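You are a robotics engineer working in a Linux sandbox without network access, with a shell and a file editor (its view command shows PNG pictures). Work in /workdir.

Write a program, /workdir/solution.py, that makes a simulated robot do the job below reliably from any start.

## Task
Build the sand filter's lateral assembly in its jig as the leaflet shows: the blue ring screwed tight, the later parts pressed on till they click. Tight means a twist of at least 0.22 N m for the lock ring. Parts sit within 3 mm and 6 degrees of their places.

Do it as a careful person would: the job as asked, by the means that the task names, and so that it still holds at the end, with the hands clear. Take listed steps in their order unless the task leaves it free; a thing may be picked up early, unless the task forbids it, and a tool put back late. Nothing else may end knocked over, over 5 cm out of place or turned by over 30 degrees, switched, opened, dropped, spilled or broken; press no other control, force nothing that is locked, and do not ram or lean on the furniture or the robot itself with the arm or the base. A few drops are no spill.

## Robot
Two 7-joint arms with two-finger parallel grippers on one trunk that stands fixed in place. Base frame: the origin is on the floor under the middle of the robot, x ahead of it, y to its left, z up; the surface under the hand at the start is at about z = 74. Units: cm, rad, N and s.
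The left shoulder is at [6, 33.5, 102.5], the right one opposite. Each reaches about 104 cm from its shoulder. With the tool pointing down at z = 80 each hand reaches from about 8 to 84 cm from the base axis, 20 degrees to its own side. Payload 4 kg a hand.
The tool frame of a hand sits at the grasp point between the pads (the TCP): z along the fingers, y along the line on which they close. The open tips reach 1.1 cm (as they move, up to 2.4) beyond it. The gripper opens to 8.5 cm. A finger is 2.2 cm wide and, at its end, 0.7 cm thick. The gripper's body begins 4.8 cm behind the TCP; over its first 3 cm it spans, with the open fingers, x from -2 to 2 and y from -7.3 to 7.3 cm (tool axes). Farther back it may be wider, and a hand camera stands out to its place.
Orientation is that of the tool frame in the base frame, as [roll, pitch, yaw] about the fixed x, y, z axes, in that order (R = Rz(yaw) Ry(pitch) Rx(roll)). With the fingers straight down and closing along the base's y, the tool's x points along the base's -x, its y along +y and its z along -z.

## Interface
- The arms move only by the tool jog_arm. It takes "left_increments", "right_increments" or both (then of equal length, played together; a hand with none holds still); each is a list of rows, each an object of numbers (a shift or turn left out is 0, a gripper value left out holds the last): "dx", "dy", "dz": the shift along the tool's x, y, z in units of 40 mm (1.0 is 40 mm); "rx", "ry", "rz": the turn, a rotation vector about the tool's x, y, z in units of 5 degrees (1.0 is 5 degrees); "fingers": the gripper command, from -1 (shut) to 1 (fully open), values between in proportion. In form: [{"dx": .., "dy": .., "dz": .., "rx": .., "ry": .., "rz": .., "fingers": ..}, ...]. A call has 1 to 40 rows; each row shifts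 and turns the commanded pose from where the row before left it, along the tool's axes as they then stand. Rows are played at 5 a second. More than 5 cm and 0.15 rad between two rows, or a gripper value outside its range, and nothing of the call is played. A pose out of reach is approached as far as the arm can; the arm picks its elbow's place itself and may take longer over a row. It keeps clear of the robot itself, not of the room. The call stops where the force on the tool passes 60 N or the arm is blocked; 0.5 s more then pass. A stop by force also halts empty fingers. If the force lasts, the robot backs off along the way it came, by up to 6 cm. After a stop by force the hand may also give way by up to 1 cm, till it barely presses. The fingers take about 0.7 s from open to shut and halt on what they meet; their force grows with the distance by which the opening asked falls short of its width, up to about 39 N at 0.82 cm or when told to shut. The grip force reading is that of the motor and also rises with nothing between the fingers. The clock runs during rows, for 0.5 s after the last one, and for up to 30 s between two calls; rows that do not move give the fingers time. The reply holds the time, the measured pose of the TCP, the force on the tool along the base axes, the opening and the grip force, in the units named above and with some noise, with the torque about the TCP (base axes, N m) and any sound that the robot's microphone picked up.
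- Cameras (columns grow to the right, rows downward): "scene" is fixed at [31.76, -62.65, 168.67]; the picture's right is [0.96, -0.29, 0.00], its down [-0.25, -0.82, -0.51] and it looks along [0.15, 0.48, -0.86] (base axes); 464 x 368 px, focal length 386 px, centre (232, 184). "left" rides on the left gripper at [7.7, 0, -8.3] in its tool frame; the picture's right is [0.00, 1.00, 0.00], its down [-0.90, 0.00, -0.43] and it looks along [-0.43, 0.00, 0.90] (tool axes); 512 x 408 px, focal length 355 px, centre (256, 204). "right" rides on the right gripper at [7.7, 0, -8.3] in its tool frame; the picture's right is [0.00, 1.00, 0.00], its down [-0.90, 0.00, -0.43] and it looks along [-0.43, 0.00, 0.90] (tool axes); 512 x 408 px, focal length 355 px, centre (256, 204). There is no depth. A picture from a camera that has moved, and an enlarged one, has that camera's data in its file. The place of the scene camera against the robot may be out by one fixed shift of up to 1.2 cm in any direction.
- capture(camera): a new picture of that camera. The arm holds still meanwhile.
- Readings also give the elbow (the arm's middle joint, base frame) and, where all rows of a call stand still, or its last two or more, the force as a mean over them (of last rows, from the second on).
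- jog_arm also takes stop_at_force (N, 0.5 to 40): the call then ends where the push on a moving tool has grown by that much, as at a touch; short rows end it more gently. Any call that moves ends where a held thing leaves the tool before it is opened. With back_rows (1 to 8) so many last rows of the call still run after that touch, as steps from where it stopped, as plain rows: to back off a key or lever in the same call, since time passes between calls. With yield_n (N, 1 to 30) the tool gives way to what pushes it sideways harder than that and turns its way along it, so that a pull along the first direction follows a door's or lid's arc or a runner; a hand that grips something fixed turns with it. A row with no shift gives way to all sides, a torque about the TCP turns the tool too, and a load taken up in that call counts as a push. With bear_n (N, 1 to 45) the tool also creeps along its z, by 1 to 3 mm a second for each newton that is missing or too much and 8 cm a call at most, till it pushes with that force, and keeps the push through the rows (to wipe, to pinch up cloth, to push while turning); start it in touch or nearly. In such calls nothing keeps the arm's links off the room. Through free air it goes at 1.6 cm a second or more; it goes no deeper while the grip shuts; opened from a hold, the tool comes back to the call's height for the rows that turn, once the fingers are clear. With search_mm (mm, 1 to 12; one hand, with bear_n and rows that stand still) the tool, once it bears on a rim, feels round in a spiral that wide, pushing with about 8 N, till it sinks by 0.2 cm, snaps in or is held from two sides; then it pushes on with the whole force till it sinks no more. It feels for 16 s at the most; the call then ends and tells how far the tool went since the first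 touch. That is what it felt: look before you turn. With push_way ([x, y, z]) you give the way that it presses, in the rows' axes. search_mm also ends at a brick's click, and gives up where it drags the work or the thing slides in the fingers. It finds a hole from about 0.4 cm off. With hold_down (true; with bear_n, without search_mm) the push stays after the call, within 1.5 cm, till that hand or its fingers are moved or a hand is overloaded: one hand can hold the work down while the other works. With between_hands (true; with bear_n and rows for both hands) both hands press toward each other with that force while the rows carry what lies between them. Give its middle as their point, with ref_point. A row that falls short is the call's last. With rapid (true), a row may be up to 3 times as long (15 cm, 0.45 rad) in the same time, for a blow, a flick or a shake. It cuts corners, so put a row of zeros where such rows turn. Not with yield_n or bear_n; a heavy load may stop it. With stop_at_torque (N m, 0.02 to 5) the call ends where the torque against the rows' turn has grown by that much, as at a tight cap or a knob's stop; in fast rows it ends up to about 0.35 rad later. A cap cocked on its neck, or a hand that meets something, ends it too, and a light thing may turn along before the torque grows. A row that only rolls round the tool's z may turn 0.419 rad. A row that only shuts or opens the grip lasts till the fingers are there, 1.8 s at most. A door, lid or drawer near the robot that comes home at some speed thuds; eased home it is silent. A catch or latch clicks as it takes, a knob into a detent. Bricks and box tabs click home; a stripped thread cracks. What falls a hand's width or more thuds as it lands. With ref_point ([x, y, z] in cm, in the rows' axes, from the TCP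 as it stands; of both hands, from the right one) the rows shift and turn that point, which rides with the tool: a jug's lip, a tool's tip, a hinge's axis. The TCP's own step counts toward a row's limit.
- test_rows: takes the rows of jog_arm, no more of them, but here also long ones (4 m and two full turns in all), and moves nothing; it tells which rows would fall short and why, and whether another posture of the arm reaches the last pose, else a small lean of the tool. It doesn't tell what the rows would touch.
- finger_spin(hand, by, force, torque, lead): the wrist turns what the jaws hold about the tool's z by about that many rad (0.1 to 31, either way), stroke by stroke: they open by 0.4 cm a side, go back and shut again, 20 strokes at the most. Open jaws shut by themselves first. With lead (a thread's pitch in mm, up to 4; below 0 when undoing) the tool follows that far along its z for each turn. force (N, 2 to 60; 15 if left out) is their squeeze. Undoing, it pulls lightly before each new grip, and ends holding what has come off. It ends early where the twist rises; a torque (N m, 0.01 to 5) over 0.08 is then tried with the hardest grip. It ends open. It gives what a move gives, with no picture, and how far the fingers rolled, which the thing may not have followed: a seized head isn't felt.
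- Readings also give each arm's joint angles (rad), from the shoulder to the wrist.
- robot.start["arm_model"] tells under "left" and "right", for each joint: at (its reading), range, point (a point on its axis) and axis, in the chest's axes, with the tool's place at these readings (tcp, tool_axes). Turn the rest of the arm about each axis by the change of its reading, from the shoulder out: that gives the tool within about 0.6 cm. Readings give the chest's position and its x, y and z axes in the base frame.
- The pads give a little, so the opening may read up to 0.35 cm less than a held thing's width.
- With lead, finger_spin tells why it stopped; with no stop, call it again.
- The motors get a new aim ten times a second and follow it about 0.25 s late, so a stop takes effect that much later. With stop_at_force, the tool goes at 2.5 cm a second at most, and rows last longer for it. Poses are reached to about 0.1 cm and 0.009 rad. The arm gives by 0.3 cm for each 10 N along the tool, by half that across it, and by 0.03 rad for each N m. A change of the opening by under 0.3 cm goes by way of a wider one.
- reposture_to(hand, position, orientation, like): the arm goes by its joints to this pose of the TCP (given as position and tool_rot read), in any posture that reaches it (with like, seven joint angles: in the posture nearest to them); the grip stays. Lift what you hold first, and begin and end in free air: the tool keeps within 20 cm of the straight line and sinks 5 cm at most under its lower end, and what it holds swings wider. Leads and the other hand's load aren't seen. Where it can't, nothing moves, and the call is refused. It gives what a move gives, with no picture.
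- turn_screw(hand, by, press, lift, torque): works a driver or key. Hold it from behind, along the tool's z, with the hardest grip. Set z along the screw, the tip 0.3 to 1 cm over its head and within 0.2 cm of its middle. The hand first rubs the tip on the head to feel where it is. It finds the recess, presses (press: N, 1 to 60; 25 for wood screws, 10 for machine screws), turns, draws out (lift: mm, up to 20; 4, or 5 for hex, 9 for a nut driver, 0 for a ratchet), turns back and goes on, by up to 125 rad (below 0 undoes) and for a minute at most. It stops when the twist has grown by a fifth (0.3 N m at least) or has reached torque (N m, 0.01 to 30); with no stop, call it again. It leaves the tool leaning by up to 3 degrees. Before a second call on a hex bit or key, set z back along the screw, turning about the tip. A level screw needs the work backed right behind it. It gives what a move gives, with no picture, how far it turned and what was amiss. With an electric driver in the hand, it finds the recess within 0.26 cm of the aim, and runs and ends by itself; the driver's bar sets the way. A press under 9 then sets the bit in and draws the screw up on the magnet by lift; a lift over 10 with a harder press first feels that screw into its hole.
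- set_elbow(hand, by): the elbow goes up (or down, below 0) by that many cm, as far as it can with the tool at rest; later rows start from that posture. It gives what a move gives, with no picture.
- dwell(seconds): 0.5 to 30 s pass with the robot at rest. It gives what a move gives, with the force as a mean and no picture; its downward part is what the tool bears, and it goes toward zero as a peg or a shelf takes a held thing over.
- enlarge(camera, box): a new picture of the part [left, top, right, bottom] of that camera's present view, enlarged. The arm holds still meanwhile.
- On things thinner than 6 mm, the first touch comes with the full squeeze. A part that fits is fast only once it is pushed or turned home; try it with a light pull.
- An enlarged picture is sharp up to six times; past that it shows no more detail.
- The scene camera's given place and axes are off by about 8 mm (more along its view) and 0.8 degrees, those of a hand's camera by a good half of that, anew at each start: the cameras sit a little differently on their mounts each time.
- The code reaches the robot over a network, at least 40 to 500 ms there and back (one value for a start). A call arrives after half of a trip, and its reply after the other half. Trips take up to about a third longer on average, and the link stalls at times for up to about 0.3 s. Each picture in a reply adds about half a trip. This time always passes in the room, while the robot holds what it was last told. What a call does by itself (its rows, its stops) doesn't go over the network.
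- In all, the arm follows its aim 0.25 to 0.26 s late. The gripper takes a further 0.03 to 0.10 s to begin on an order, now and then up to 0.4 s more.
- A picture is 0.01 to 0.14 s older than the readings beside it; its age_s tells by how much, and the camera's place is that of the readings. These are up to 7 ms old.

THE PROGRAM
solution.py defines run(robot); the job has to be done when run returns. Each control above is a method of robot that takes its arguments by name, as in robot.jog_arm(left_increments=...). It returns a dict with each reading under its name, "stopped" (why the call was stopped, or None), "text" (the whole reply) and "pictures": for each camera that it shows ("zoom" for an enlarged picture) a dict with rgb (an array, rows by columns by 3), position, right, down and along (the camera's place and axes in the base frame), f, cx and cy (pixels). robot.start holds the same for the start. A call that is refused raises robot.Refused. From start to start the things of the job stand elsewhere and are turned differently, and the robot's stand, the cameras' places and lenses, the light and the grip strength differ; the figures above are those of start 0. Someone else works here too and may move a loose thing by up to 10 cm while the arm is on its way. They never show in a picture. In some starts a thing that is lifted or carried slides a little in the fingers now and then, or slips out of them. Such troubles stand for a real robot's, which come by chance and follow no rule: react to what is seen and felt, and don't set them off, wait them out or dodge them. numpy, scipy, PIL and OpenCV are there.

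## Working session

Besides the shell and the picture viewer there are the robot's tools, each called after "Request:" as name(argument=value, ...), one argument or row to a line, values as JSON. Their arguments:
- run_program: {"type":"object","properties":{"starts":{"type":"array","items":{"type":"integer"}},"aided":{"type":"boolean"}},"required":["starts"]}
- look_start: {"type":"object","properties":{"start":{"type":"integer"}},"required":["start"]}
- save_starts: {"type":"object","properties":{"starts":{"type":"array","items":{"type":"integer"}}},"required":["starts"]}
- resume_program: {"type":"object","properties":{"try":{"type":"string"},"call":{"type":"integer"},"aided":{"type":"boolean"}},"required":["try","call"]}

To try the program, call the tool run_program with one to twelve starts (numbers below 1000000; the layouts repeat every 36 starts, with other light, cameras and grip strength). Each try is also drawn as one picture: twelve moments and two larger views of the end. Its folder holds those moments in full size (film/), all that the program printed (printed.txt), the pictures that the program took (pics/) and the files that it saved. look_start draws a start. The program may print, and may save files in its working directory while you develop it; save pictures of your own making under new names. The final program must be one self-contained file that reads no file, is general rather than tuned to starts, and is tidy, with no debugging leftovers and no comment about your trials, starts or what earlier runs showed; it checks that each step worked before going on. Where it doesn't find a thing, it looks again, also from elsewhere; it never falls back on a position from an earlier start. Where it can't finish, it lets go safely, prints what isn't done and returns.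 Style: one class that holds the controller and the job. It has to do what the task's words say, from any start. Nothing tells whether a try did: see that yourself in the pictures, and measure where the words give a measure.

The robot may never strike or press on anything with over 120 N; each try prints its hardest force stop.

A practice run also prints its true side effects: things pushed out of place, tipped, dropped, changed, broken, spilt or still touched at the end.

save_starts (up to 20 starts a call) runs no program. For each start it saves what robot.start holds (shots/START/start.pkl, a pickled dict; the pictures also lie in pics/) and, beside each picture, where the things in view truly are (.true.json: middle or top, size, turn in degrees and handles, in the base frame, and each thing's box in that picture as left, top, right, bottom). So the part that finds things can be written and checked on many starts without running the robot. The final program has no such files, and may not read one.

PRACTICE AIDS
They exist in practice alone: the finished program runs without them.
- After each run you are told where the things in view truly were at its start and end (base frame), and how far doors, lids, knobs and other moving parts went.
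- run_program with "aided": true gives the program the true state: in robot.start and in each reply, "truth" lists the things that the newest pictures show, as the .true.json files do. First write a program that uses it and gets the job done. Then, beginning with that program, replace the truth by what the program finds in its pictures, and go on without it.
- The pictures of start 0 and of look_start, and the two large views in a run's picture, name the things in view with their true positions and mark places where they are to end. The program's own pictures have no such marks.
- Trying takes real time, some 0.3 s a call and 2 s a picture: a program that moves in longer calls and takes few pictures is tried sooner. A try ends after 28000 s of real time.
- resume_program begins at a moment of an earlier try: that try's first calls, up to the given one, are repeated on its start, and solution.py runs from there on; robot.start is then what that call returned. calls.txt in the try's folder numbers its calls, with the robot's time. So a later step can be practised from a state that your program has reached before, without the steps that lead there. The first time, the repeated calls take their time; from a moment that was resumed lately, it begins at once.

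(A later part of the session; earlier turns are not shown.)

```bash
cd /workdir && cat src/c_vision.py src/d_search.py
```

```text
# ---------------------------------------------------------------- pictures

def camera_pose(picture):
    axes = np.column_stack([picture[name] for name in ('right', 'down', 'along')])
    return pose_of(picture['position'], Rotation.from_matrix(axes).as_matrix())


def make_view(picture, mount, tint, tool, opening):
    """A hand camera's picture with all that measuring in it takes; mount corrects the camera's pose."""
    rgb = np.asarray(picture['rgb'])
    return Record(rgb=rgb, soft=8 * np.log(cv2.GaussianBlur(rgb.astype(np.float32), (0, 0), 0.8) + 40),
                  masks=colour_masks(rgb, tint), camera=camera_pose(picture) @ mount, focal=picture['f'],
                  centre=np.array([picture['cx'], picture['cy']]) - 0.5, tool=tool, opening=opening)


def project(view, points):
    seen = (points - view.camera[:3, 3]) @ view.camera[:3, :3]
    return view.centre + view.focal * seen[..., :2] / np.maximum(seen[..., 2:], 0.5)


def at_height(view, pixels, height):
    """Where the rays through these pixels meet a level plane."""
    flat = (np.asarray(pixels, float) - view.centre) / view.focal
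    rays = np.concatenate([flat, np.ones_like(flat[..., :1])], axis=-1) @ view.camera[:3, :3].T
    return view.camera[:3, 3] + rays * (height - view.camera[2, 3]) / rays[..., 2:]


def sample(image, pixels, outside=0.0):
    return map_coordinates(image, [pixels[..., 1], pixels[..., 0]], float, order=1, cval=outside)


def disc(radius):
    return cv2.getStructuringElement(cv2.MORPH_ELLIPSE, (2 * radius + 1,) * 2)


def pixels_per_cm(view, point):
    return view.focal / max((point - view.camera[:3, 3]) @ view.camera[:3, 2], 3.0)


def tints(rgb):
    """Red and blue against green as logarithms, and the brightness, for each pixel."""
    soft = cv2.GaussianBlur(rgb.astype(np.float32), (0, 0), 0.7) + 4
    return np.log(soft[..., 0] / soft[..., 1]), np.log(soft[..., 2] / soft[..., 1]), soft.mean(axis=2)


def table_tint(pictures):
    """The commonest beige in these pictures of one camera: the white balance for it."""
    red, blue, light = (np.concatenate([x.ravel() for x in band]) for band in zip(*map(tints, pictures)))
    beige = (abs(red - 0.07) < 0.13) & (abs(blue + 0.15) < 0.11) & (light > 60) & (light < 225)
    tint = np.array([0.07, -0.15])
    for radius in (1.0, 0.08, 0.04, 0.03):
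        near = beige & (np.hypot(red - tint[0], blue - tint[1]) < radius)
        if near.any():
            tint = np.array([np.median(red[near]), np.median(blue[near])])
    return tint


def colour_masks(rgb, tint):
    """Sorts the pixels by colour, judged against the table's tint and brightness."""
    red, blue, light = tints(rgb)
    red, blue = red - tint[0], blue - tint[1]
    table = (abs(red + 0.4 * blue) < 0.055) & (abs(blue) < 0.07)
    green = (red < -0.3) & (blue > 0.03) & (blue < 0.33)
    known = np.concatenate([light[table], light[green] / 0.7])
    light = light / np.median(known if known.size > 2000 else light)
    lit = light > 0.14
    masks = {'green': green & lit,
             'wood': (red > 0.04) & (red < 0.3) & (blue < -0.05) & (blue > -0.36) & lit,
             'white': (abs(red + 0.07) < 0.085) & (blue > 0.07) & (blue < 0.24) & (light > 0.85),
             'grey': (red < -0.07) & (red > -0.27) & (blue > 0.17) & (blue < 0.38) & (light > 0.55) & (light < 1.3),
             'blue': (red < -0.25) & (blue > 0.42) & lit,
             'red': (red > 0.38) & (abs(blue - 0.06) < 0.2) & lit,
             'orange': (red > 0.3) & (blue < -0.16) & lit,
             'yellow': (abs(red) < 0.22) & (blue < -0.3) & lit,
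             'black': light < 0.38}
    mint = (red < -0.15) & (red > -0.32) & (blue > 0.02) & (blue < 0.16)
    floor = (red < 0) & (blue > 0.1) & (light < 0.62)
    masks['ground'] = table | green | mint | floor | masks['wood']
    return {name: mask.astype(np.uint8) for name, mask in masks.items()}


def visible(view, points):
    """Which points lie inside the picture and not behind the camera's own fingers."""
    pixels = project(view, points)
    inside = np.all((pixels > 3) & (pixels < np.array(view.rgb.shape[1::-1]) - 4), axis=-1)
    to_tool = inverse(view.tool)
    eye = carry(to_tool, view.camera[:3, 3])
    rays = carry(to_tool, points) - eye
    cuts = (hand_boxes(view.opening)[:8, :, None] - eye) / np.where(rays == 0, 1e-9, rays)
    enter, leave = cuts.min(axis=1).max(axis=-1), cuts.max(axis=1).min(axis=-1)
    return inside & ~np.any((enter < leave) & (enter > 0) & (enter < 0.97), axis=0)


def hulls(kind, pose, view):
    """For each piece of a part, the corners of its outline in the picture and on the part."""
    found = []
    for body in kind.pieces:
        pixels = project(view, carry(pose, body.points))
        order = cv2.convexHull(pixels.astype(np.float32), returnPoints=False).ravel()
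        found.append((pixels[order], body.points[order], body.colour))
    return found


def silhouette(view, polygons):
    mask = np.zeros(view.rgb.shape[:2], np.uint8)
    for polygon in polygons:
        cv2.fillPoly(mask, [np.round(polygon * 16).astype(np.int32)], 1, shift=4)
    return mask


def edges(kind, pose, view, spacing=4.0):
    """Points along the edges that a part shows: (on the part, normal in the picture, colour inside)."""
    loops = hulls(kind, pose, view)
    covered = silhouette(view, [pixels for pixels, _, _ in loops])
    for rim in kind.rims:
        points = carry(pose, rim)
        if unit(view.camera[:3, 3] - points[0]) @ pose[:3, 2] > 0.2:
            loops.append((project(view, points), rim, None))
    found = []
    for pixels, corners, colour in loops:
        steps = np.roll(pixels, -1, axis=0) - pixels
        lengths = np.linalg.norm(steps, axis=1) + 1e-9
        points, sides = resample(corners, lengths, np.clip(lengths.sum() / 24, 1.0, spacing))
        normals = (steps[:, ::-1] * [1, -1] / lengths[:, None])[sides]
        keep = visible(view, carry(pose, points))
        if colour:
            keep &= sample(covered, project(view, carry(pose, points)) + 2.0 * normals) == 0
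        if keep.any():
            found.append((points[keep], normals[keep], colour))
    return found


def edge_offsets(view, pixels, normals, colour, reach):
    """How far along its normal the likeliest edge lies from each pixel, and whether there is one."""
    step = max(0.5, reach / 16)
    offsets = np.arange(-round(reach / step) - 4, round(reach / step) + 5) * step
    spots = (pixels[:, None] + offsets[None, :, None] * normals[:, None]).astype(np.float32)
    profile = cv2.remap(view.soft, spots[..., 0], spots[..., 1], cv2.INTER_LINEAR, borderMode=cv2.BORDER_REPLICATE)
    slope = np.linalg.norm(profile[:, 5:-3] - profile[:, 3:-5], axis=2)
    merit = np.sqrt(slope) * np.exp(-0.6 * (offsets[4:-4] / reach) ** 2)
    if colour:
        mask = sample(view.masks[colour], spots)
        merit *= 0.3 + np.maximum(mask[:, :-8] + mask[:, 1:-7] - mask[:, 8:] - mask[:, 7:-1], 0) / 2
    peak = (slope[:, 1:-1] >= slope[:, :-2]) & (slope[:, 1:-1] > slope[:, 2:])
    rows, best = np.arange(len(pixels)), np.argmax(merit[:, 1:-1] * peak, axis=1) + 1
    before, top, after = (slope[rows, best + k] for k in (-1, 0, 1))
    fine = np.clip(0.5 * (before - after) / np.minimum(before - 2 * top + after, -1e-6), -0.5, 0.5)
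    return offsets[best + 4] + fine * step, peak[rows, best - 1] & (top > 0.22)


def edge_equations(kind, pose, view, reach):
    """A row for each edge point found, and the count of those sought.

    A row holds the point's offset in cm, then its derivatives by the part's motion, by the
    camera's motion and by the blur that makes an outline seem to swell or shrink.
    """
    scale = pixels_per_cm(view, pose[:3, 3])
    axes, equations, sought = view.camera[:3, :3], [np.zeros((0, 14))], 0
    for points, normals, colour in edges(kind, pose, view):
        points = carry(pose, points)
        offsets, found = edge_offsets(view, project(view, points), normals, colour, max(reach * scale, 2.0))
        seen = (points - view.camera[:3, 3]) @ axes
        slant = -np.sum(normals * seen[:, :2], axis=1) / seen[:, 2]
        slope = np.column_stack([normals, slant]) * view.focal / seen[:, 2:]
        in_base = slope @ axes.T
        rows = np.column_stack([offsets, in_base, np.cross(points - pose[:3, 3], in_base),
                                -slope, np.cross(slope, seen), np.full(len(points), bool(colour))])
        equations.append(rows[found] / scale)
        sought += len(points)
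    return np.vstack(equations), sought


def fit(kind, pose, views, spread, reaches=(0.8, 0.5, 0.3, 0.2, 0.12, 0.08), frame=np.eye(3), lens=0.0):
    """Moves a part's pose until its edges lie on those in the views.

    spread is the doubt about the given pose: three shifts and three turns in the axes of frame.
    With lens > 0 the camera's mounting is fitted too, and the views are corrected in place.
    """
    doubt = np.concatenate([spread, np.repeat([0.5, 0.01], 3) * lens, [0.5]]) + 1e-6
    basis = np.eye(13)
    basis[:3, :3] = basis[3:6, 3:6] = frame
    total = np.zeros(13)
    for reach in reaches:
        blocks = [edge_equations(kind, pose, view, reach)[0] for view in views]
        counts = [len(rows) for rows in blocks]
        noise = np.repeat([max(reach / 4, 0.5 / pixels_per_cm(view, pose[:3, 3])) for view in views], counts)
        weight = np.repeat([min(1, 25 / (count + 1)) for count in counts], counts) / noise ** 2
        offsets, slopes = np.vstack(blocks)[:, 0], np.vstack(blocks)[:, 1:] @ basis
        change = np.zeros(13)
        for slack in (4, 2, 1.5, 1.5, 1.5):
            trust = weight / (1 + ((offsets - slopes @ change) / (slack * noise)) ** 2) ** 2
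            change = np.linalg.solve(slopes.T * trust @ slopes + np.diag(doubt ** -2.0),
                                     slopes.T @ (trust * offsets) - total / doubt ** 2)
        total[:12] += change[:12]
        pose = pose_of(pose[:3, 3] + frame @ change[:3], turn(frame @ change[3:6]) @ pose[:3, :3])
        for view in views if lens else ():
            view.camera = view.camera @ pose_of(change[6:9], turn(change[9:12]))
    return pose


def support(kind, pose, views):
    """The share of a part's edges that the views show where the pose puts them."""
    hits = sought = 0
    for view in views:
        rows, count = edge_equations(kind, pose, view, 0.1)
        hits += np.sum(abs(rows[:, 0]) < max(0.05, 0.8 / pixels_per_cm(view, pose[:3, 3])))
        sought += count
    return hits / max(sought, 30)


# ---------------------------------------------------------------- finding things

def find_jig(views, table):
    """The middle of the green disc, or None."""
    x, y = np.meshgrid(np.arange(10, 110, 0.5), np.arange(-70, 70, 0.5), indexing='ij')
    spots = np.column_stack([x.ravel(), y.ravel(), np.full(x.size, table + JIG_HEIGHT)])
    green, seen = np.zeros(x.size), np.zeros(x.size)
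    for view in views:
        shown = visible(view, spots)
        green += shown * sample(view.masks['green'], project(view, spots))
        seen += shown
    radius = np.hypot(*np.mgrid[-40:41, -40:41]) / 2
    pattern = ((radius > 7) & (radius < JIG_RADIUS)) * 1.0 - ((radius > JIG_RADIUS) & (radius < JIG_RADIUS + 3))
    match = cv2.filter2D((green / np.maximum(seen, 1)).reshape(x.shape), -1, pattern / np.sum(pattern > 0))
    return spots[match.argmax()] if match.max() > 0.5 else None


def match_hub(view, pose):
    """How well the hub's lit top faces match the picture, and the pixel of its middle where they do."""
    size = 12 / pixels_per_cm(view, pose[:3, 3])
    picture = cv2.resize(view.rgb[..., 0], None, fx=size, fy=size, interpolation=cv2.INTER_AREA)
    middle = project(view, pose[:3, 3])
    faces = np.zeros((161, 161), np.uint8)
    cv2.fillPoly(faces, [np.round(16 * ((project(view, carry(pose, rim)) - middle) * size + 80)).astype(np.int32)
                         for rim in HUB.rims], 255, cv2.LINE_AA, 4)
    picture, faces = (cv2.GaussianBlur(image.astype(np.float32), (0, 0), 1) for image in (picture, faces))
    _, score, _, corner = cv2.minMaxLoc(cv2.matchTemplate(picture, faces, cv2.TM_CCOEFF_NORMED))
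    return score, (np.array(corner) + 80.5) / size - 0.5


def calibrate(views, guess):
    """Fits the hub and the camera's mounting to views of the hub from several sides.

    Returns the hub's pose, the correction of the camera's pose and the share of edges found.
    """
    turned = [guess @ pose_of(axes=turn(UP * angle)) for angle in np.radians(np.arange(0, 45, 5))]
    hub = max(turned, key=lambda pose: sum(match_hub(view, pose)[0] for view in views))
    pixels = [match_hub(view, hub)[1] for view in views]
    cameras = [view.camera for view in views]

    def misfit(change):
        for view, camera in zip(views, cameras):
            view.camera = camera @ pose_of(change[3:6], turn(change[6:]))
        errors = [(project(view, hub[:3, 3] + change[:3]) - pixel) / pixels_per_cm(view, hub[:3, 3])
                  for view, pixel in zip(views, pixels)]
        return np.concatenate([np.ravel(errors) / 0.06, change / np.repeat([3, 0.5, 0.01], 3)])

    change = least_squares(misfit, np.zeros(9), loss='soft_l1').x
    misfit(change)
    hub = fit(HUB, shifted(hub, change[:3]), views, np.array([0.5, 0.5, 0.5, 0.002, 0.002, 0.1]),
                     reaches=(0.3, 0.3, 0.2, 0.2, 0.12, 0.08, 0.08), lens=1.0)
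    turned = [hub @ pose_of(axes=turn(UP * k * np.pi / 4)) for k in range(8)]
    hub = max(turned, key=lambda pose: support(Record(pieces=[], rims=HUB.rims[2:4]), pose, views))
    return hub, inverse(cameras[0]) @ views[0].camera, support(HUB, hub, views)


def rests(kind, table):
    """Poses in which a part can rest on the table; the two ways round of a lying one count as one."""
    poses = []
    if kind is not LATERAL:
        poses += [pose_of(UP * (table + kind.half_length), turn(UP * spin))
                  for spin in (np.radians([0, 15, 30]) if kind is COVER else [0])]
    if kind.half_length > 0.8 * kind.radius:
        count = int(np.clip(6 * kind.half_length, 6, 36))
        poses += [pose_of(UP * (table + kind.radius), turn(swing(UP, level(np.pi * k / count)))) for k in range(count)]
    return poses


def variants(kind, pose):
    """The poses in which a part has much the same outline as in this one."""
    if kind is COVER:
        return [pose @ pose_of(axes=turn(UP * k * np.pi / 4)) for k in range(8)]
    return [pose, pose @ FLIP] if pose[2, 2] < 0.7 or kind in (CUP, STANDPIPE) else [pose]


def outline_pattern(kind, pose, view, size):
    """Weights about the part's middle: for its colour just inside its outline, against it just outside."""
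    middle = project(view, pose[:3, 3])
    loops = [(pixels - middle) * size for pixels, _, _ in hulls(kind, pose, view)]
    half = np.ceil(abs(np.vstack(loops)).max(axis=0)).astype(int) + 4
    body = np.zeros(2 * half[::-1] + 1, np.uint8)
    for loop in loops:
        cv2.fillPoly(body, [np.round((loop + half) * 16).astype(np.int32)], 1, shift=4)
    inner, outer = body - cv2.erode(body, disc(3)), cv2.dilate(body, disc(3)) - body
    return (inner / inner.sum() - outer / outer.sum()).astype(np.float32)


def outline_map(kind, view, poses):
    """For each pixel, how well the part's outline fits with its middle there, and in which of the poses."""
    size = 6 * (view.camera[2, 3] - poses[0][2, 3]) / view.focal
    mask = cv2.resize(view.masks[kind.colour].astype(np.float32), None, fx=size, fy=size, interpolation=cv2.INTER_AREA)
    best, which = np.zeros_like(mask), np.zeros(mask.shape, int)
    _, _, blobs, middles = cv2.connectedComponentsWithStats(cv2.dilate((mask > 0.4).astype(np.uint8), disc(2)))
    for (left, top, width, height, area), middle in zip(blobs[1:], middles[1:]):
        if area < 36 * kind.radius * kind.half_length + 30:
            continue
        window = np.s_[max(top - 3, 0):top + height + 3, max(left - 3, 0):left + width + 3]
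        for number, pose in enumerate(poses):
            there = pose_of(at_height(view, (middle + 0.5) / size - 0.5, pose[2, 3]), pose[:3, :3])
            if 8 < gap(there, view.camera) < 3 * (view.camera[2, 3] - pose[2, 3]):
                score = cv2.filter2D(mask[window], -1, outline_pattern(kind, there, view, size),
                                     borderType=cv2.BORDER_CONSTANT)
                which[window][score > best[window]] = number
                best[window] = np.maximum(best[window], score)
    full = view.rgb.shape[1::-1]
    return cv2.resize(best, full), cv2.resize(which.astype(np.uint8), full, interpolation=cv2.INTER_NEAREST)


def sightings(kind, views, table):
    """Rough poses, the likeliest first, where several views agree on the part's outline."""
    poses = rests(kind, table)
    maps = [outline_map(kind, view, poses) for view in views]
    loose = [cv2.dilate(score, disc(2)) for score, _ in maps]
    found = []
    for view, (score, which) in zip(views, maps):
        for row, column in np.argwhere((score > 0.3) & (score == cv2.dilate(score, disc(5)))):
            rest, rises = poses[which[row, column]], np.arange(0, 9, 0.3)
            ray = np.array([at_height(view, (column, row), rest[2, 3] + rise) for rise in rises])
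            shown = np.array([visible(other, ray) for other in views])
            votes = np.array([sample(image, project(other, ray)) for other, image in zip(views, loose)])
            merit = (votes * shown).sum(axis=0) / (shown.sum(axis=0) + 0.3) - 0.02 * rises
            found.append((merit.max() + 0.2 * score[row, column], pose_of(ray[merit.argmax()], rest[:3, :3])))
    kept = []
    for merit, pose in sorted(found, key=lambda entry: -entry[0]):
        if merit > 0.3 and all(gap(pose, other) > 1.2 or abs(pose[:3, 2] @ other[:3, 2]) < 0.9 for other in kept):
            kept.append(pose)
    return kept


def likeness(kind, pose, views):
    """From 0 to 1: how far the views show the part's edges and colours where the pose puts them."""
    tinted = []
    for colour in {body.colour for body in kind.pieces}:
        shares = []
        for view in views:
            for points, normals, _ in (edge for edge in edges(kind, pose, view) if edge[2] == colour):
                pixels = project(view, carry(pose, points))
                step = normals * max(0.25 * pixels_per_cm(view, pose[:3, 3]), 2)
                shares.append(sample(view.masks[colour], pixels - step) - sample(view.masks[colour], pixels + step))
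        share = np.mean(np.concatenate(shares)) if shares else 0.0
        tinted.append(min(share / 0.6, 1) if colour == kind.colour else 0.75 + 0.25 * np.clip(share / 0.3, 0, 1))
    return support(kind, pose, views) * np.prod(tinted)


def refine(kind, pose, views):
    """The pose near a rough one, either way round, that suits the views best, and its likeness."""
    spread = np.array([1, 1, 0.7, 0.15, 0.15, 0.2] if pose[2, 2] < 0.7 else [1, 1, 0.7, 0.02, 0.02, 0.2])
    pose = fit(kind, pose, views, spread, reaches=(0.9, 0.6, 0.4, 0.25))
    tried = [fit(kind, other, views, spread / 2, reaches=(0.3, 0.15, 0.1)) if kind is not COVER else other
             for other in variants(kind, pose)]
    return max(((other, likeness(kind, other, views)) for other in tried), key=lambda entry: entry[1])


def detect(kind, views, table):
    """Records of the parts of that kind in the views, the surest first."""
    found = []
    for pose in sightings(kind, views, table)[:24 if kind is LATERAL else 6]:
        showing = [view for view in views if visible(view, pose[None, :3, 3])[0]]
        if showing:
            pose, score = refine(kind, pose, showing)
            found.append(Record(kind=kind, pose=pose, score=score, views=showing))
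    return sorted(found, key=lambda part: -part.score)
```

```bash
cd /workdir && cat src/e_control.py dev_rec.py dev_survey.py dv.py t6.py mkcal.py
```

```text
class Assembler:
    """Moves the arms, keeps what is known about the table and builds the assembly."""

    def __init__(self, robot):
        self.robot, self.reply = robot, robot.start
        self.table = 74.0
        self.shoulder, self.aim, self.lens, self.mount, self.tint, self.optics = {}, {}, {}, {}, {}, {}
        for hand in SIDE:
            picture = robot.start['pictures'][hand]
            self.shoulder[hand] = np.add(robot.start['chest position'], robot.start['arm_model'][hand]['point'][1])
            self.aim[hand] = self.tool(hand)
            self.lens[hand] = inverse(self.tool(hand)) @ camera_pose(picture)
            self.optics[hand] = picture
            self.mount[hand] = np.eye(4)
            self.tint[hand] = table_tint([picture['rgb']])

    # ------------------------------------------------------------ moving

    def tool(self, hand):
        axes = Rotation.from_euler('xyz', self.reply[hand + '_tool_rot']).as_matrix()
        return pose_of(self.reply[hand + '_position'], axes)

    def width(self, hand):
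        return self.reply[hand + '_gripper_width']

    def posture(self, hand, pose):
        """The wrist's distance from the shoulder, its bend and its roll, with the elbow up."""
        reach = pose[:3, 3] - WRIST * pose[:3, 2] - self.shoulder[hand]
        distance = np.linalg.norm(reach)
        across = level(bearing(reach) + np.pi / 2)
        cosine = np.clip((distance ** 2 + FOREARM ** 2 - UPPER_ARM ** 2) / (2 * distance * FOREARM), -1, 1)
        forearm = (cosine * reach - np.sqrt(1 - cosine ** 2) * np.cross(reach, across)) / distance
        hinge = np.cross(forearm, pose[:3, 2])
        sense = 1 if hinge @ across > 0 else -1
        outward = sense * np.cross(pose[:3, 2], hinge)
        return distance, sense * angle_between(forearm, pose[:3, 2]), bearing(outward @ pose[:3, :3])

    def strain(self, hand, pose):
        """Nothing in an easy posture, about 1 at the edge of the arm's range and steeply more past it."""
        distance, bend, roll = self.posture(hand, pose)
        excess = np.array([(distance - 66) / 6, (32 - distance) / 6, (bend - 1.55) / 0.35, (0.65 - bend) / 0.4,
                           (abs(roll) - 2.1) / 0.6])
        return np.sum(np.maximum(excess, 0) ** 2 + 60 * np.maximum(excess - 1, 0))

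    def within_reach(self, hand, pose):
        """The pose, shifted on the level as far as the arm's range demands."""
        reach = pose[:3, 3] - WRIST * pose[:3, 2] - self.shoulder[hand]
        flat = np.hypot(*reach[:2])
        allowed = np.sqrt(np.maximum(np.array([26.0, 72.5]) ** 2 - reach[2] ** 2, 18 ** 2))
        return shifted(pose, (np.clip(flat, *allowed) - flat) * level(bearing(reach)))

    def route(self, hand, start, goal, step=4.0):
        """Poses along a straight line, turning the way round that the wrist's range allows."""
        (azimuth, lean), (last_azimuth, last_lean) = azimuth_and_lean(start), azimuth_and_lean(goal)
        shift, sweep = goal[:3, 3] - start[:3, 3], wrap(last_azimuth - azimuth)

        def between(share):
            return pose_of(start[:3, 3] + share * shift,
                           tool_axes(azimuth + share * sweep, lean + share * (last_lean - lean)))

        if abs(sweep) + np.linalg.norm(shift) / 30 > 0.4:
            rolls = np.unwrap([self.posture(hand, between(share))[2] for share in np.linspace(0, 1, 12)])
            roll = -SIDE[hand] * self.reply[hand + '_joint angles'][6]
            roll += wrap(rolls[0] - roll) + rolls[-1] - rolls[0]
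            sweep -= 2 * np.pi * round(roll / (2 * np.pi))
        turning = np.hypot(sweep, np.linalg.norm(last_lean - lean))
        count = int(np.ceil(max(np.linalg.norm(shift) / step, turning / 0.13, 1)))
        return [between(share) for share in np.arange(1, count + 1) / count]

    def play(self, hand, poses, opening=None, **options):
        """Leads the tool through the poses; tells whether it went all the way."""
        for first in range(0, len(poses), 40):
            rows, last = [], self.aim[hand]
            for pose in poses[first:first + 40]:
                step, last = inverse(last) @ pose, pose
                values = np.concatenate([step[:3, 3] / 4, np.degrees(turn_vector(step[:3, :3])) / 5])
                rows.append(dict(zip(('dx', 'dy', 'dz', 'rx', 'ry', 'rz'), values.tolist())))
            if opening is not None:
                rows[0]['fingers'] = float(min(opening / 4.25 - 1, 1))
            self.reply = self.robot.jog_arm(**{hand + '_increments': rows}, **options)
            error = inverse(last) @ self.tool(hand)
            twist = turn_vector(error[:3, :3])
            astray = self.reply['stopped'] or np.linalg.norm(error[:3, 3]) > 0.35 or np.linalg.norm(twist) > 0.02
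            share = 1.0 if astray else 0.3
            self.aim[hand] = last @ pose_of(share * error[:3, 3], turn(share * twist))
            if self.reply['stopped']:
                return False
        return True

    def glide(self, hand, goal, step=4.0, **options):
        return self.play(hand, self.route(hand, self.aim[hand], goal, step) + [goal], **options)

    # ------------------------------------------------------------ looking

    def look(self, hand, point=None, radius=None):
        """A view through the hand's camera; with a point, enlarged to what lies within radius of it."""
        if point is None:
            picture = self.robot.capture(camera=hand)['pictures'][hand]
        else:
            optics = self.optics[hand]
            seen = carry(inverse(self.tool(hand) @ self.lens[hand] @ self.mount[hand]), point)
            half = np.array([optics['cx'], optics['cy']])
            span = half * min(radius / seen[2] * optics['f'] / half[1], 1)
            middle = np.clip(half + optics['f'] * seen[:2] / seen[2], span, 2 * half - span)
            box = np.round(np.concatenate([middle - span, middle + span])).astype(int).tolist()
            picture = self.robot.enlarge(camera=hand, box=box)['pictures']['zoom']
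        return make_view(picture, self.mount[hand], self.tint[hand], self.tool(hand), self.width(hand))

    def vantage(self, hand, point, distance, roll=0.0, lean=0.0, sway=0.0, aside=0.0):
        """An easy pose from which the camera sees the point, aside cm off the middle of its picture."""
        heading = bearing(point - self.shoulder[hand])
        target = carry(self.lens[hand], np.array([aside, -0.1 * distance, distance]))
        poses = []
        for outward in np.arange(-0.3, 0.8, 0.1):
            axes = tool_axes(heading + roll, outward * level(heading - np.pi / 2) + sway * level(heading))
            pose = pose_of(point - axes @ target, axes)
            poses.append((self.strain(hand, pose) + 2 * (outward - lean) ** 2, pose))
        return self.within_reach(hand, min(poses, key=lambda entry: entry[0])[1])

    def park(self, hand):
        point = self.shoulder[hand] + np.array([32, 22 * SIDE[hand], 12])
        self.travel(hand, pose_of(point, tool_axes(SIDE[hand] * 0.6, np.zeros(3))))

    def travel(self, hand, goal, opening=None):
        start = self.aim[hand]
        height = max(start[2, 3], goal[2, 3])
        over = [shifted(pose, UP * (height - pose[2, 3])) for pose in (start, goal)]
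        way = self.route(hand, start, over[0]) + self.route(hand, *over) + self.route(hand, over[1], goal)
        return self.play(hand, [self.within_reach(hand, pose) for pose in way] + [goal], opening)

    def survey_views(self, hand):
        views = []
        for x, y, lean in ((45, 43, 0.15), (46, 13, 0.15), (71, 11, 0.45), (70, 40, 0.45)):
            self.travel(hand, self.vantage(hand, np.array([x, SIDE[hand] * y, self.table]), 54, 0, lean), 8.5)
            views.append(self.look(hand))
        return views

    def calibrate_hand(self, hand, jig):
        guess = pose_of(jig + UP * (HUB_HEIGHT - JIG_HEIGHT))
        views = []
        for sight in ((37, 0, 0.7, 0, 0), (48, -0.9, 0.1, 0, -10), (38, -1.9, 0.2, 0.4, 0), (34, 0, 0, 0, 0),
                      (38, 1.9, 0.2, -0.4, 0), (48, 0.9, 0.1, 0, 10)):
            self.travel(hand, self.vantage(hand, guess[:3, 3], *sight))
            views.append(self.look(hand, guess[:3, 3], 9.5))
        return calibrate(views, guess)
import pickle as _pk, time as _time
class _Rec:
    def __init__(s, robot):
        s.robot=robot; s.start=robot.start; s.Refused=robot.Refused; s.n=0
        s.f=open('log.pkl','wb'); s.put('start',{},robot.start,True)
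    def put(s,name,kw,r,full=False):
        r=dict(r)
        if not full and r.get('pictures'): r['pictures']={k:{a:b for a,b in p.items() if a!='rgb'} for k,p in r['pictures'].items()}
        _pk.dump((s.n,name,kw,r),s.f); s.f.flush()
    def __getattr__(s,name):
        fn=getattr(s.robot,name)
        def call(**kw):
            try: r=fn(**kw)
            except s.Refused as e:
                print('REFUSED',name,str(e)[:200]); s.put('refused',kw,{'text':str(e)}); raise
            s.n+=1; s.put(name,kw,r); return r
        return call
def run(robot):
    np.set_printoptions(precision=3,suppress=True,linewidth=200)
    t0=_time.time()
    a=Assembler(_Rec(robot))
    a.park('right'); 
    views=a.survey_views('left'); a.park('left')
    views+=a.survey_views('right')
    jig=find_jig(views,a.table); print('jig',jig,a.reply['clock'])
    for hand in ('right','left'):
        hub,mount,share=a.calibrate_hand(hand,jig)
        print(hand,hub[:3,3],round(np.degrees(bearing(hub[:3,0])),2),mount[:3,3],turn_vector(mount[:3,:3]),round(share,2))
        a.park(hand)
    print(a.reply['clock'],_time.time()-t0)
import pickle,glob,sys,os,time,json
for f in sorted(glob.glob('/workdir/src/*.py')):
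    pass
exec(''.join(open(f).read() for f in sorted(glob.glob('/workdir/src/*.py'))))
np.set_printoptions(precision=3,suppress=True,linewidth=220)
def load(run):
    d=glob.glob(f'/workdir/runs/{run:03d}_*')[0] if isinstance(run,int) else '/workdir/runs/'+run
    L=[]
    with open(d+'/log.pkl','rb') as f:
        while True:
            try: L.append(pickle.load(f))
            except Exception: break
    fs=sorted((f for f in glob.glob(d+'/pics/*.png') if not os.path.basename(f).startswith('000')),key=lambda f:int(os.path.basename(f).split('_')[0]))
    it=iter(fs)
    for n,name,kw,r in L[1:]:
        if name in('capture','enlarge'): r['file']=next(it,None)
    return d,L
def pic(d,n,r):
    (k,p),=r['pictures'].items()
    p=dict(p); p['rgb']=cv2.imread(r['file'])[...,::-1].copy(); return p
def tool_of(r,h): return pose_of(r[h+'_position'],Rotation.from_euler('xyz',r[h+'_tool_rot']).as_matrix())
def allviews(run,mount=None,only=None):
    d,L=load(run); st=L[0][3]; last=st; out=[]
    tint={h:table_tint([st['pictures'][h]['rgb']]) for h in SIDE}
    for n,name,kw,r in L[1:]:
        if name in('capture','enlarge'):
            h=kw['camera']
            if h=='scene' or (only and n not in only): continue
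            v=make_view(pic(d,n,r),(mount or {}).get(h,np.eye(4)),tint[h],tool_of(last,h),last[h+'_gripper_width']); v.hand=h; v.n=n; v.zoom=name=='enlarge'; v.truth=r.get('truth'); out.append(v)
        elif name!='refused' and 'left_position' in r: last=r
    return out
def draw(kind,pose,view,im=None):
    im=view.rgb.copy() if im is None else im
    for pts,n,c in edges(kind,pose,view):
        px=project(view,carry(pose,pts)); off,ok=edge_offsets(view,px,n,c,max(2,0.1*pixels_per_cm(view,pose[:3,3])))
        for p,o,k in zip(px,off,ok):
            cv2.circle(im,tuple(np.round(p*16).astype(int).tolist()),10,(0,255,0) if k and abs(o)<max(.8,.05*pixels_per_cm(view,pose[:3,3])) else (255,0,255),-1,shift=4)
    return im
def sheet(ims,cols=4,out='v/a.png',scale=1):
    ims=list(ims); ims+=[np.zeros_like(ims[0])]*(-len(ims)%cols)
    M=np.vstack([np.hstack(ims[i:i+cols]) for i in range(0,len(ims),cols)])
    if scale!=1: M=cv2.resize(M,None,fx=scale,fy=scale,interpolation=cv2.INTER_AREA)
    cv2.imwrite('/workdir/'+out,M[...,::-1])
from dv import *
C=pickle.load(open('cals.pkl','rb'))
KEY={'lateral':'slotted','hub cover':'cover','lock ring':'lock ring','air bleed tube':'bleed tube','bleed screen':'screen','standpipe':'standpipe','diffuser cup':'cup','sand shield':'shield'}
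for run in sys.argv[1:] or sorted(C):
    V=[v for v in allviews(run,C[run]['mount']) if not v.zoom]; t0=time.time(); print(run)
    for kind in KINDS:
        T=[t for t in C[run]['truth'] if KEY[kind.name] in t['name']]; F=detect(kind,V,74.); o=[]
        for f in F:
            e=[f.pose[:3,3]-t['centre'] for t in T]; i=np.argmin([np.linalg.norm(x) for x in e]) if T else None
            if T and np.linalg.norm(e[i])<1.5:
                d=round(np.degrees(wrap(bearing(f.pose[:3,2])-np.radians(T[i]['yaw'])))) if f.pose[2,2]<.7 else (round(np.degrees(wrap(bearing(f.pose[:3,0])-np.radians(T[i]['yaw']-90)))) if kind is COVER else 't%d'%np.degrees(np.arccos(f.pose[2,2])))
                o.append(f"{f.score:.2f}[{len(f.views)}v {np.linalg.norm(e[i][:2]):.2f} {e[i][2]:+.2f} {d}]")
            elif f.score>.15: o.append(f"{f.score:.2f}X({f.pose[0,3]:.0f},{f.pose[1,3]:.0f},{f.pose[2,3]:.0f},{len(f.views)}v)")
        print('  ',kind.name[-7:],len(T),' '.join(o))
    print('   t',round(time.time()-t0,1))
from dv import *
out={}
for d in sorted(glob.glob('runs/01[56]_start*')):
    run=os.path.basename(d); V=allviews(run); jig=find_jig([v for v in V if not v.zoom],74.); o={'mount':{},'hub':{}}
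    for h in SIDE:
        hub,m,s=calibrate([v for v in V if v.zoom and v.hand==h],pose_of(jig+UP*3.3)); o['mount'][h]=m; o['hub'][h]=hub
        print(run,h,hub[:3,3],round(np.degrees(bearing(hub[:3,0])),1),m[:3,3],round(s,2))
    T={}
    for n,name,kw,r in load(run)[1]:
        for x in r.get('truth') or []: T[(x['name'],tuple(x['centre']))]=x
    o['truth']=list(T.values()); out[run]=o
pickle.dump(out,open('cals.pkl','wb'))
```

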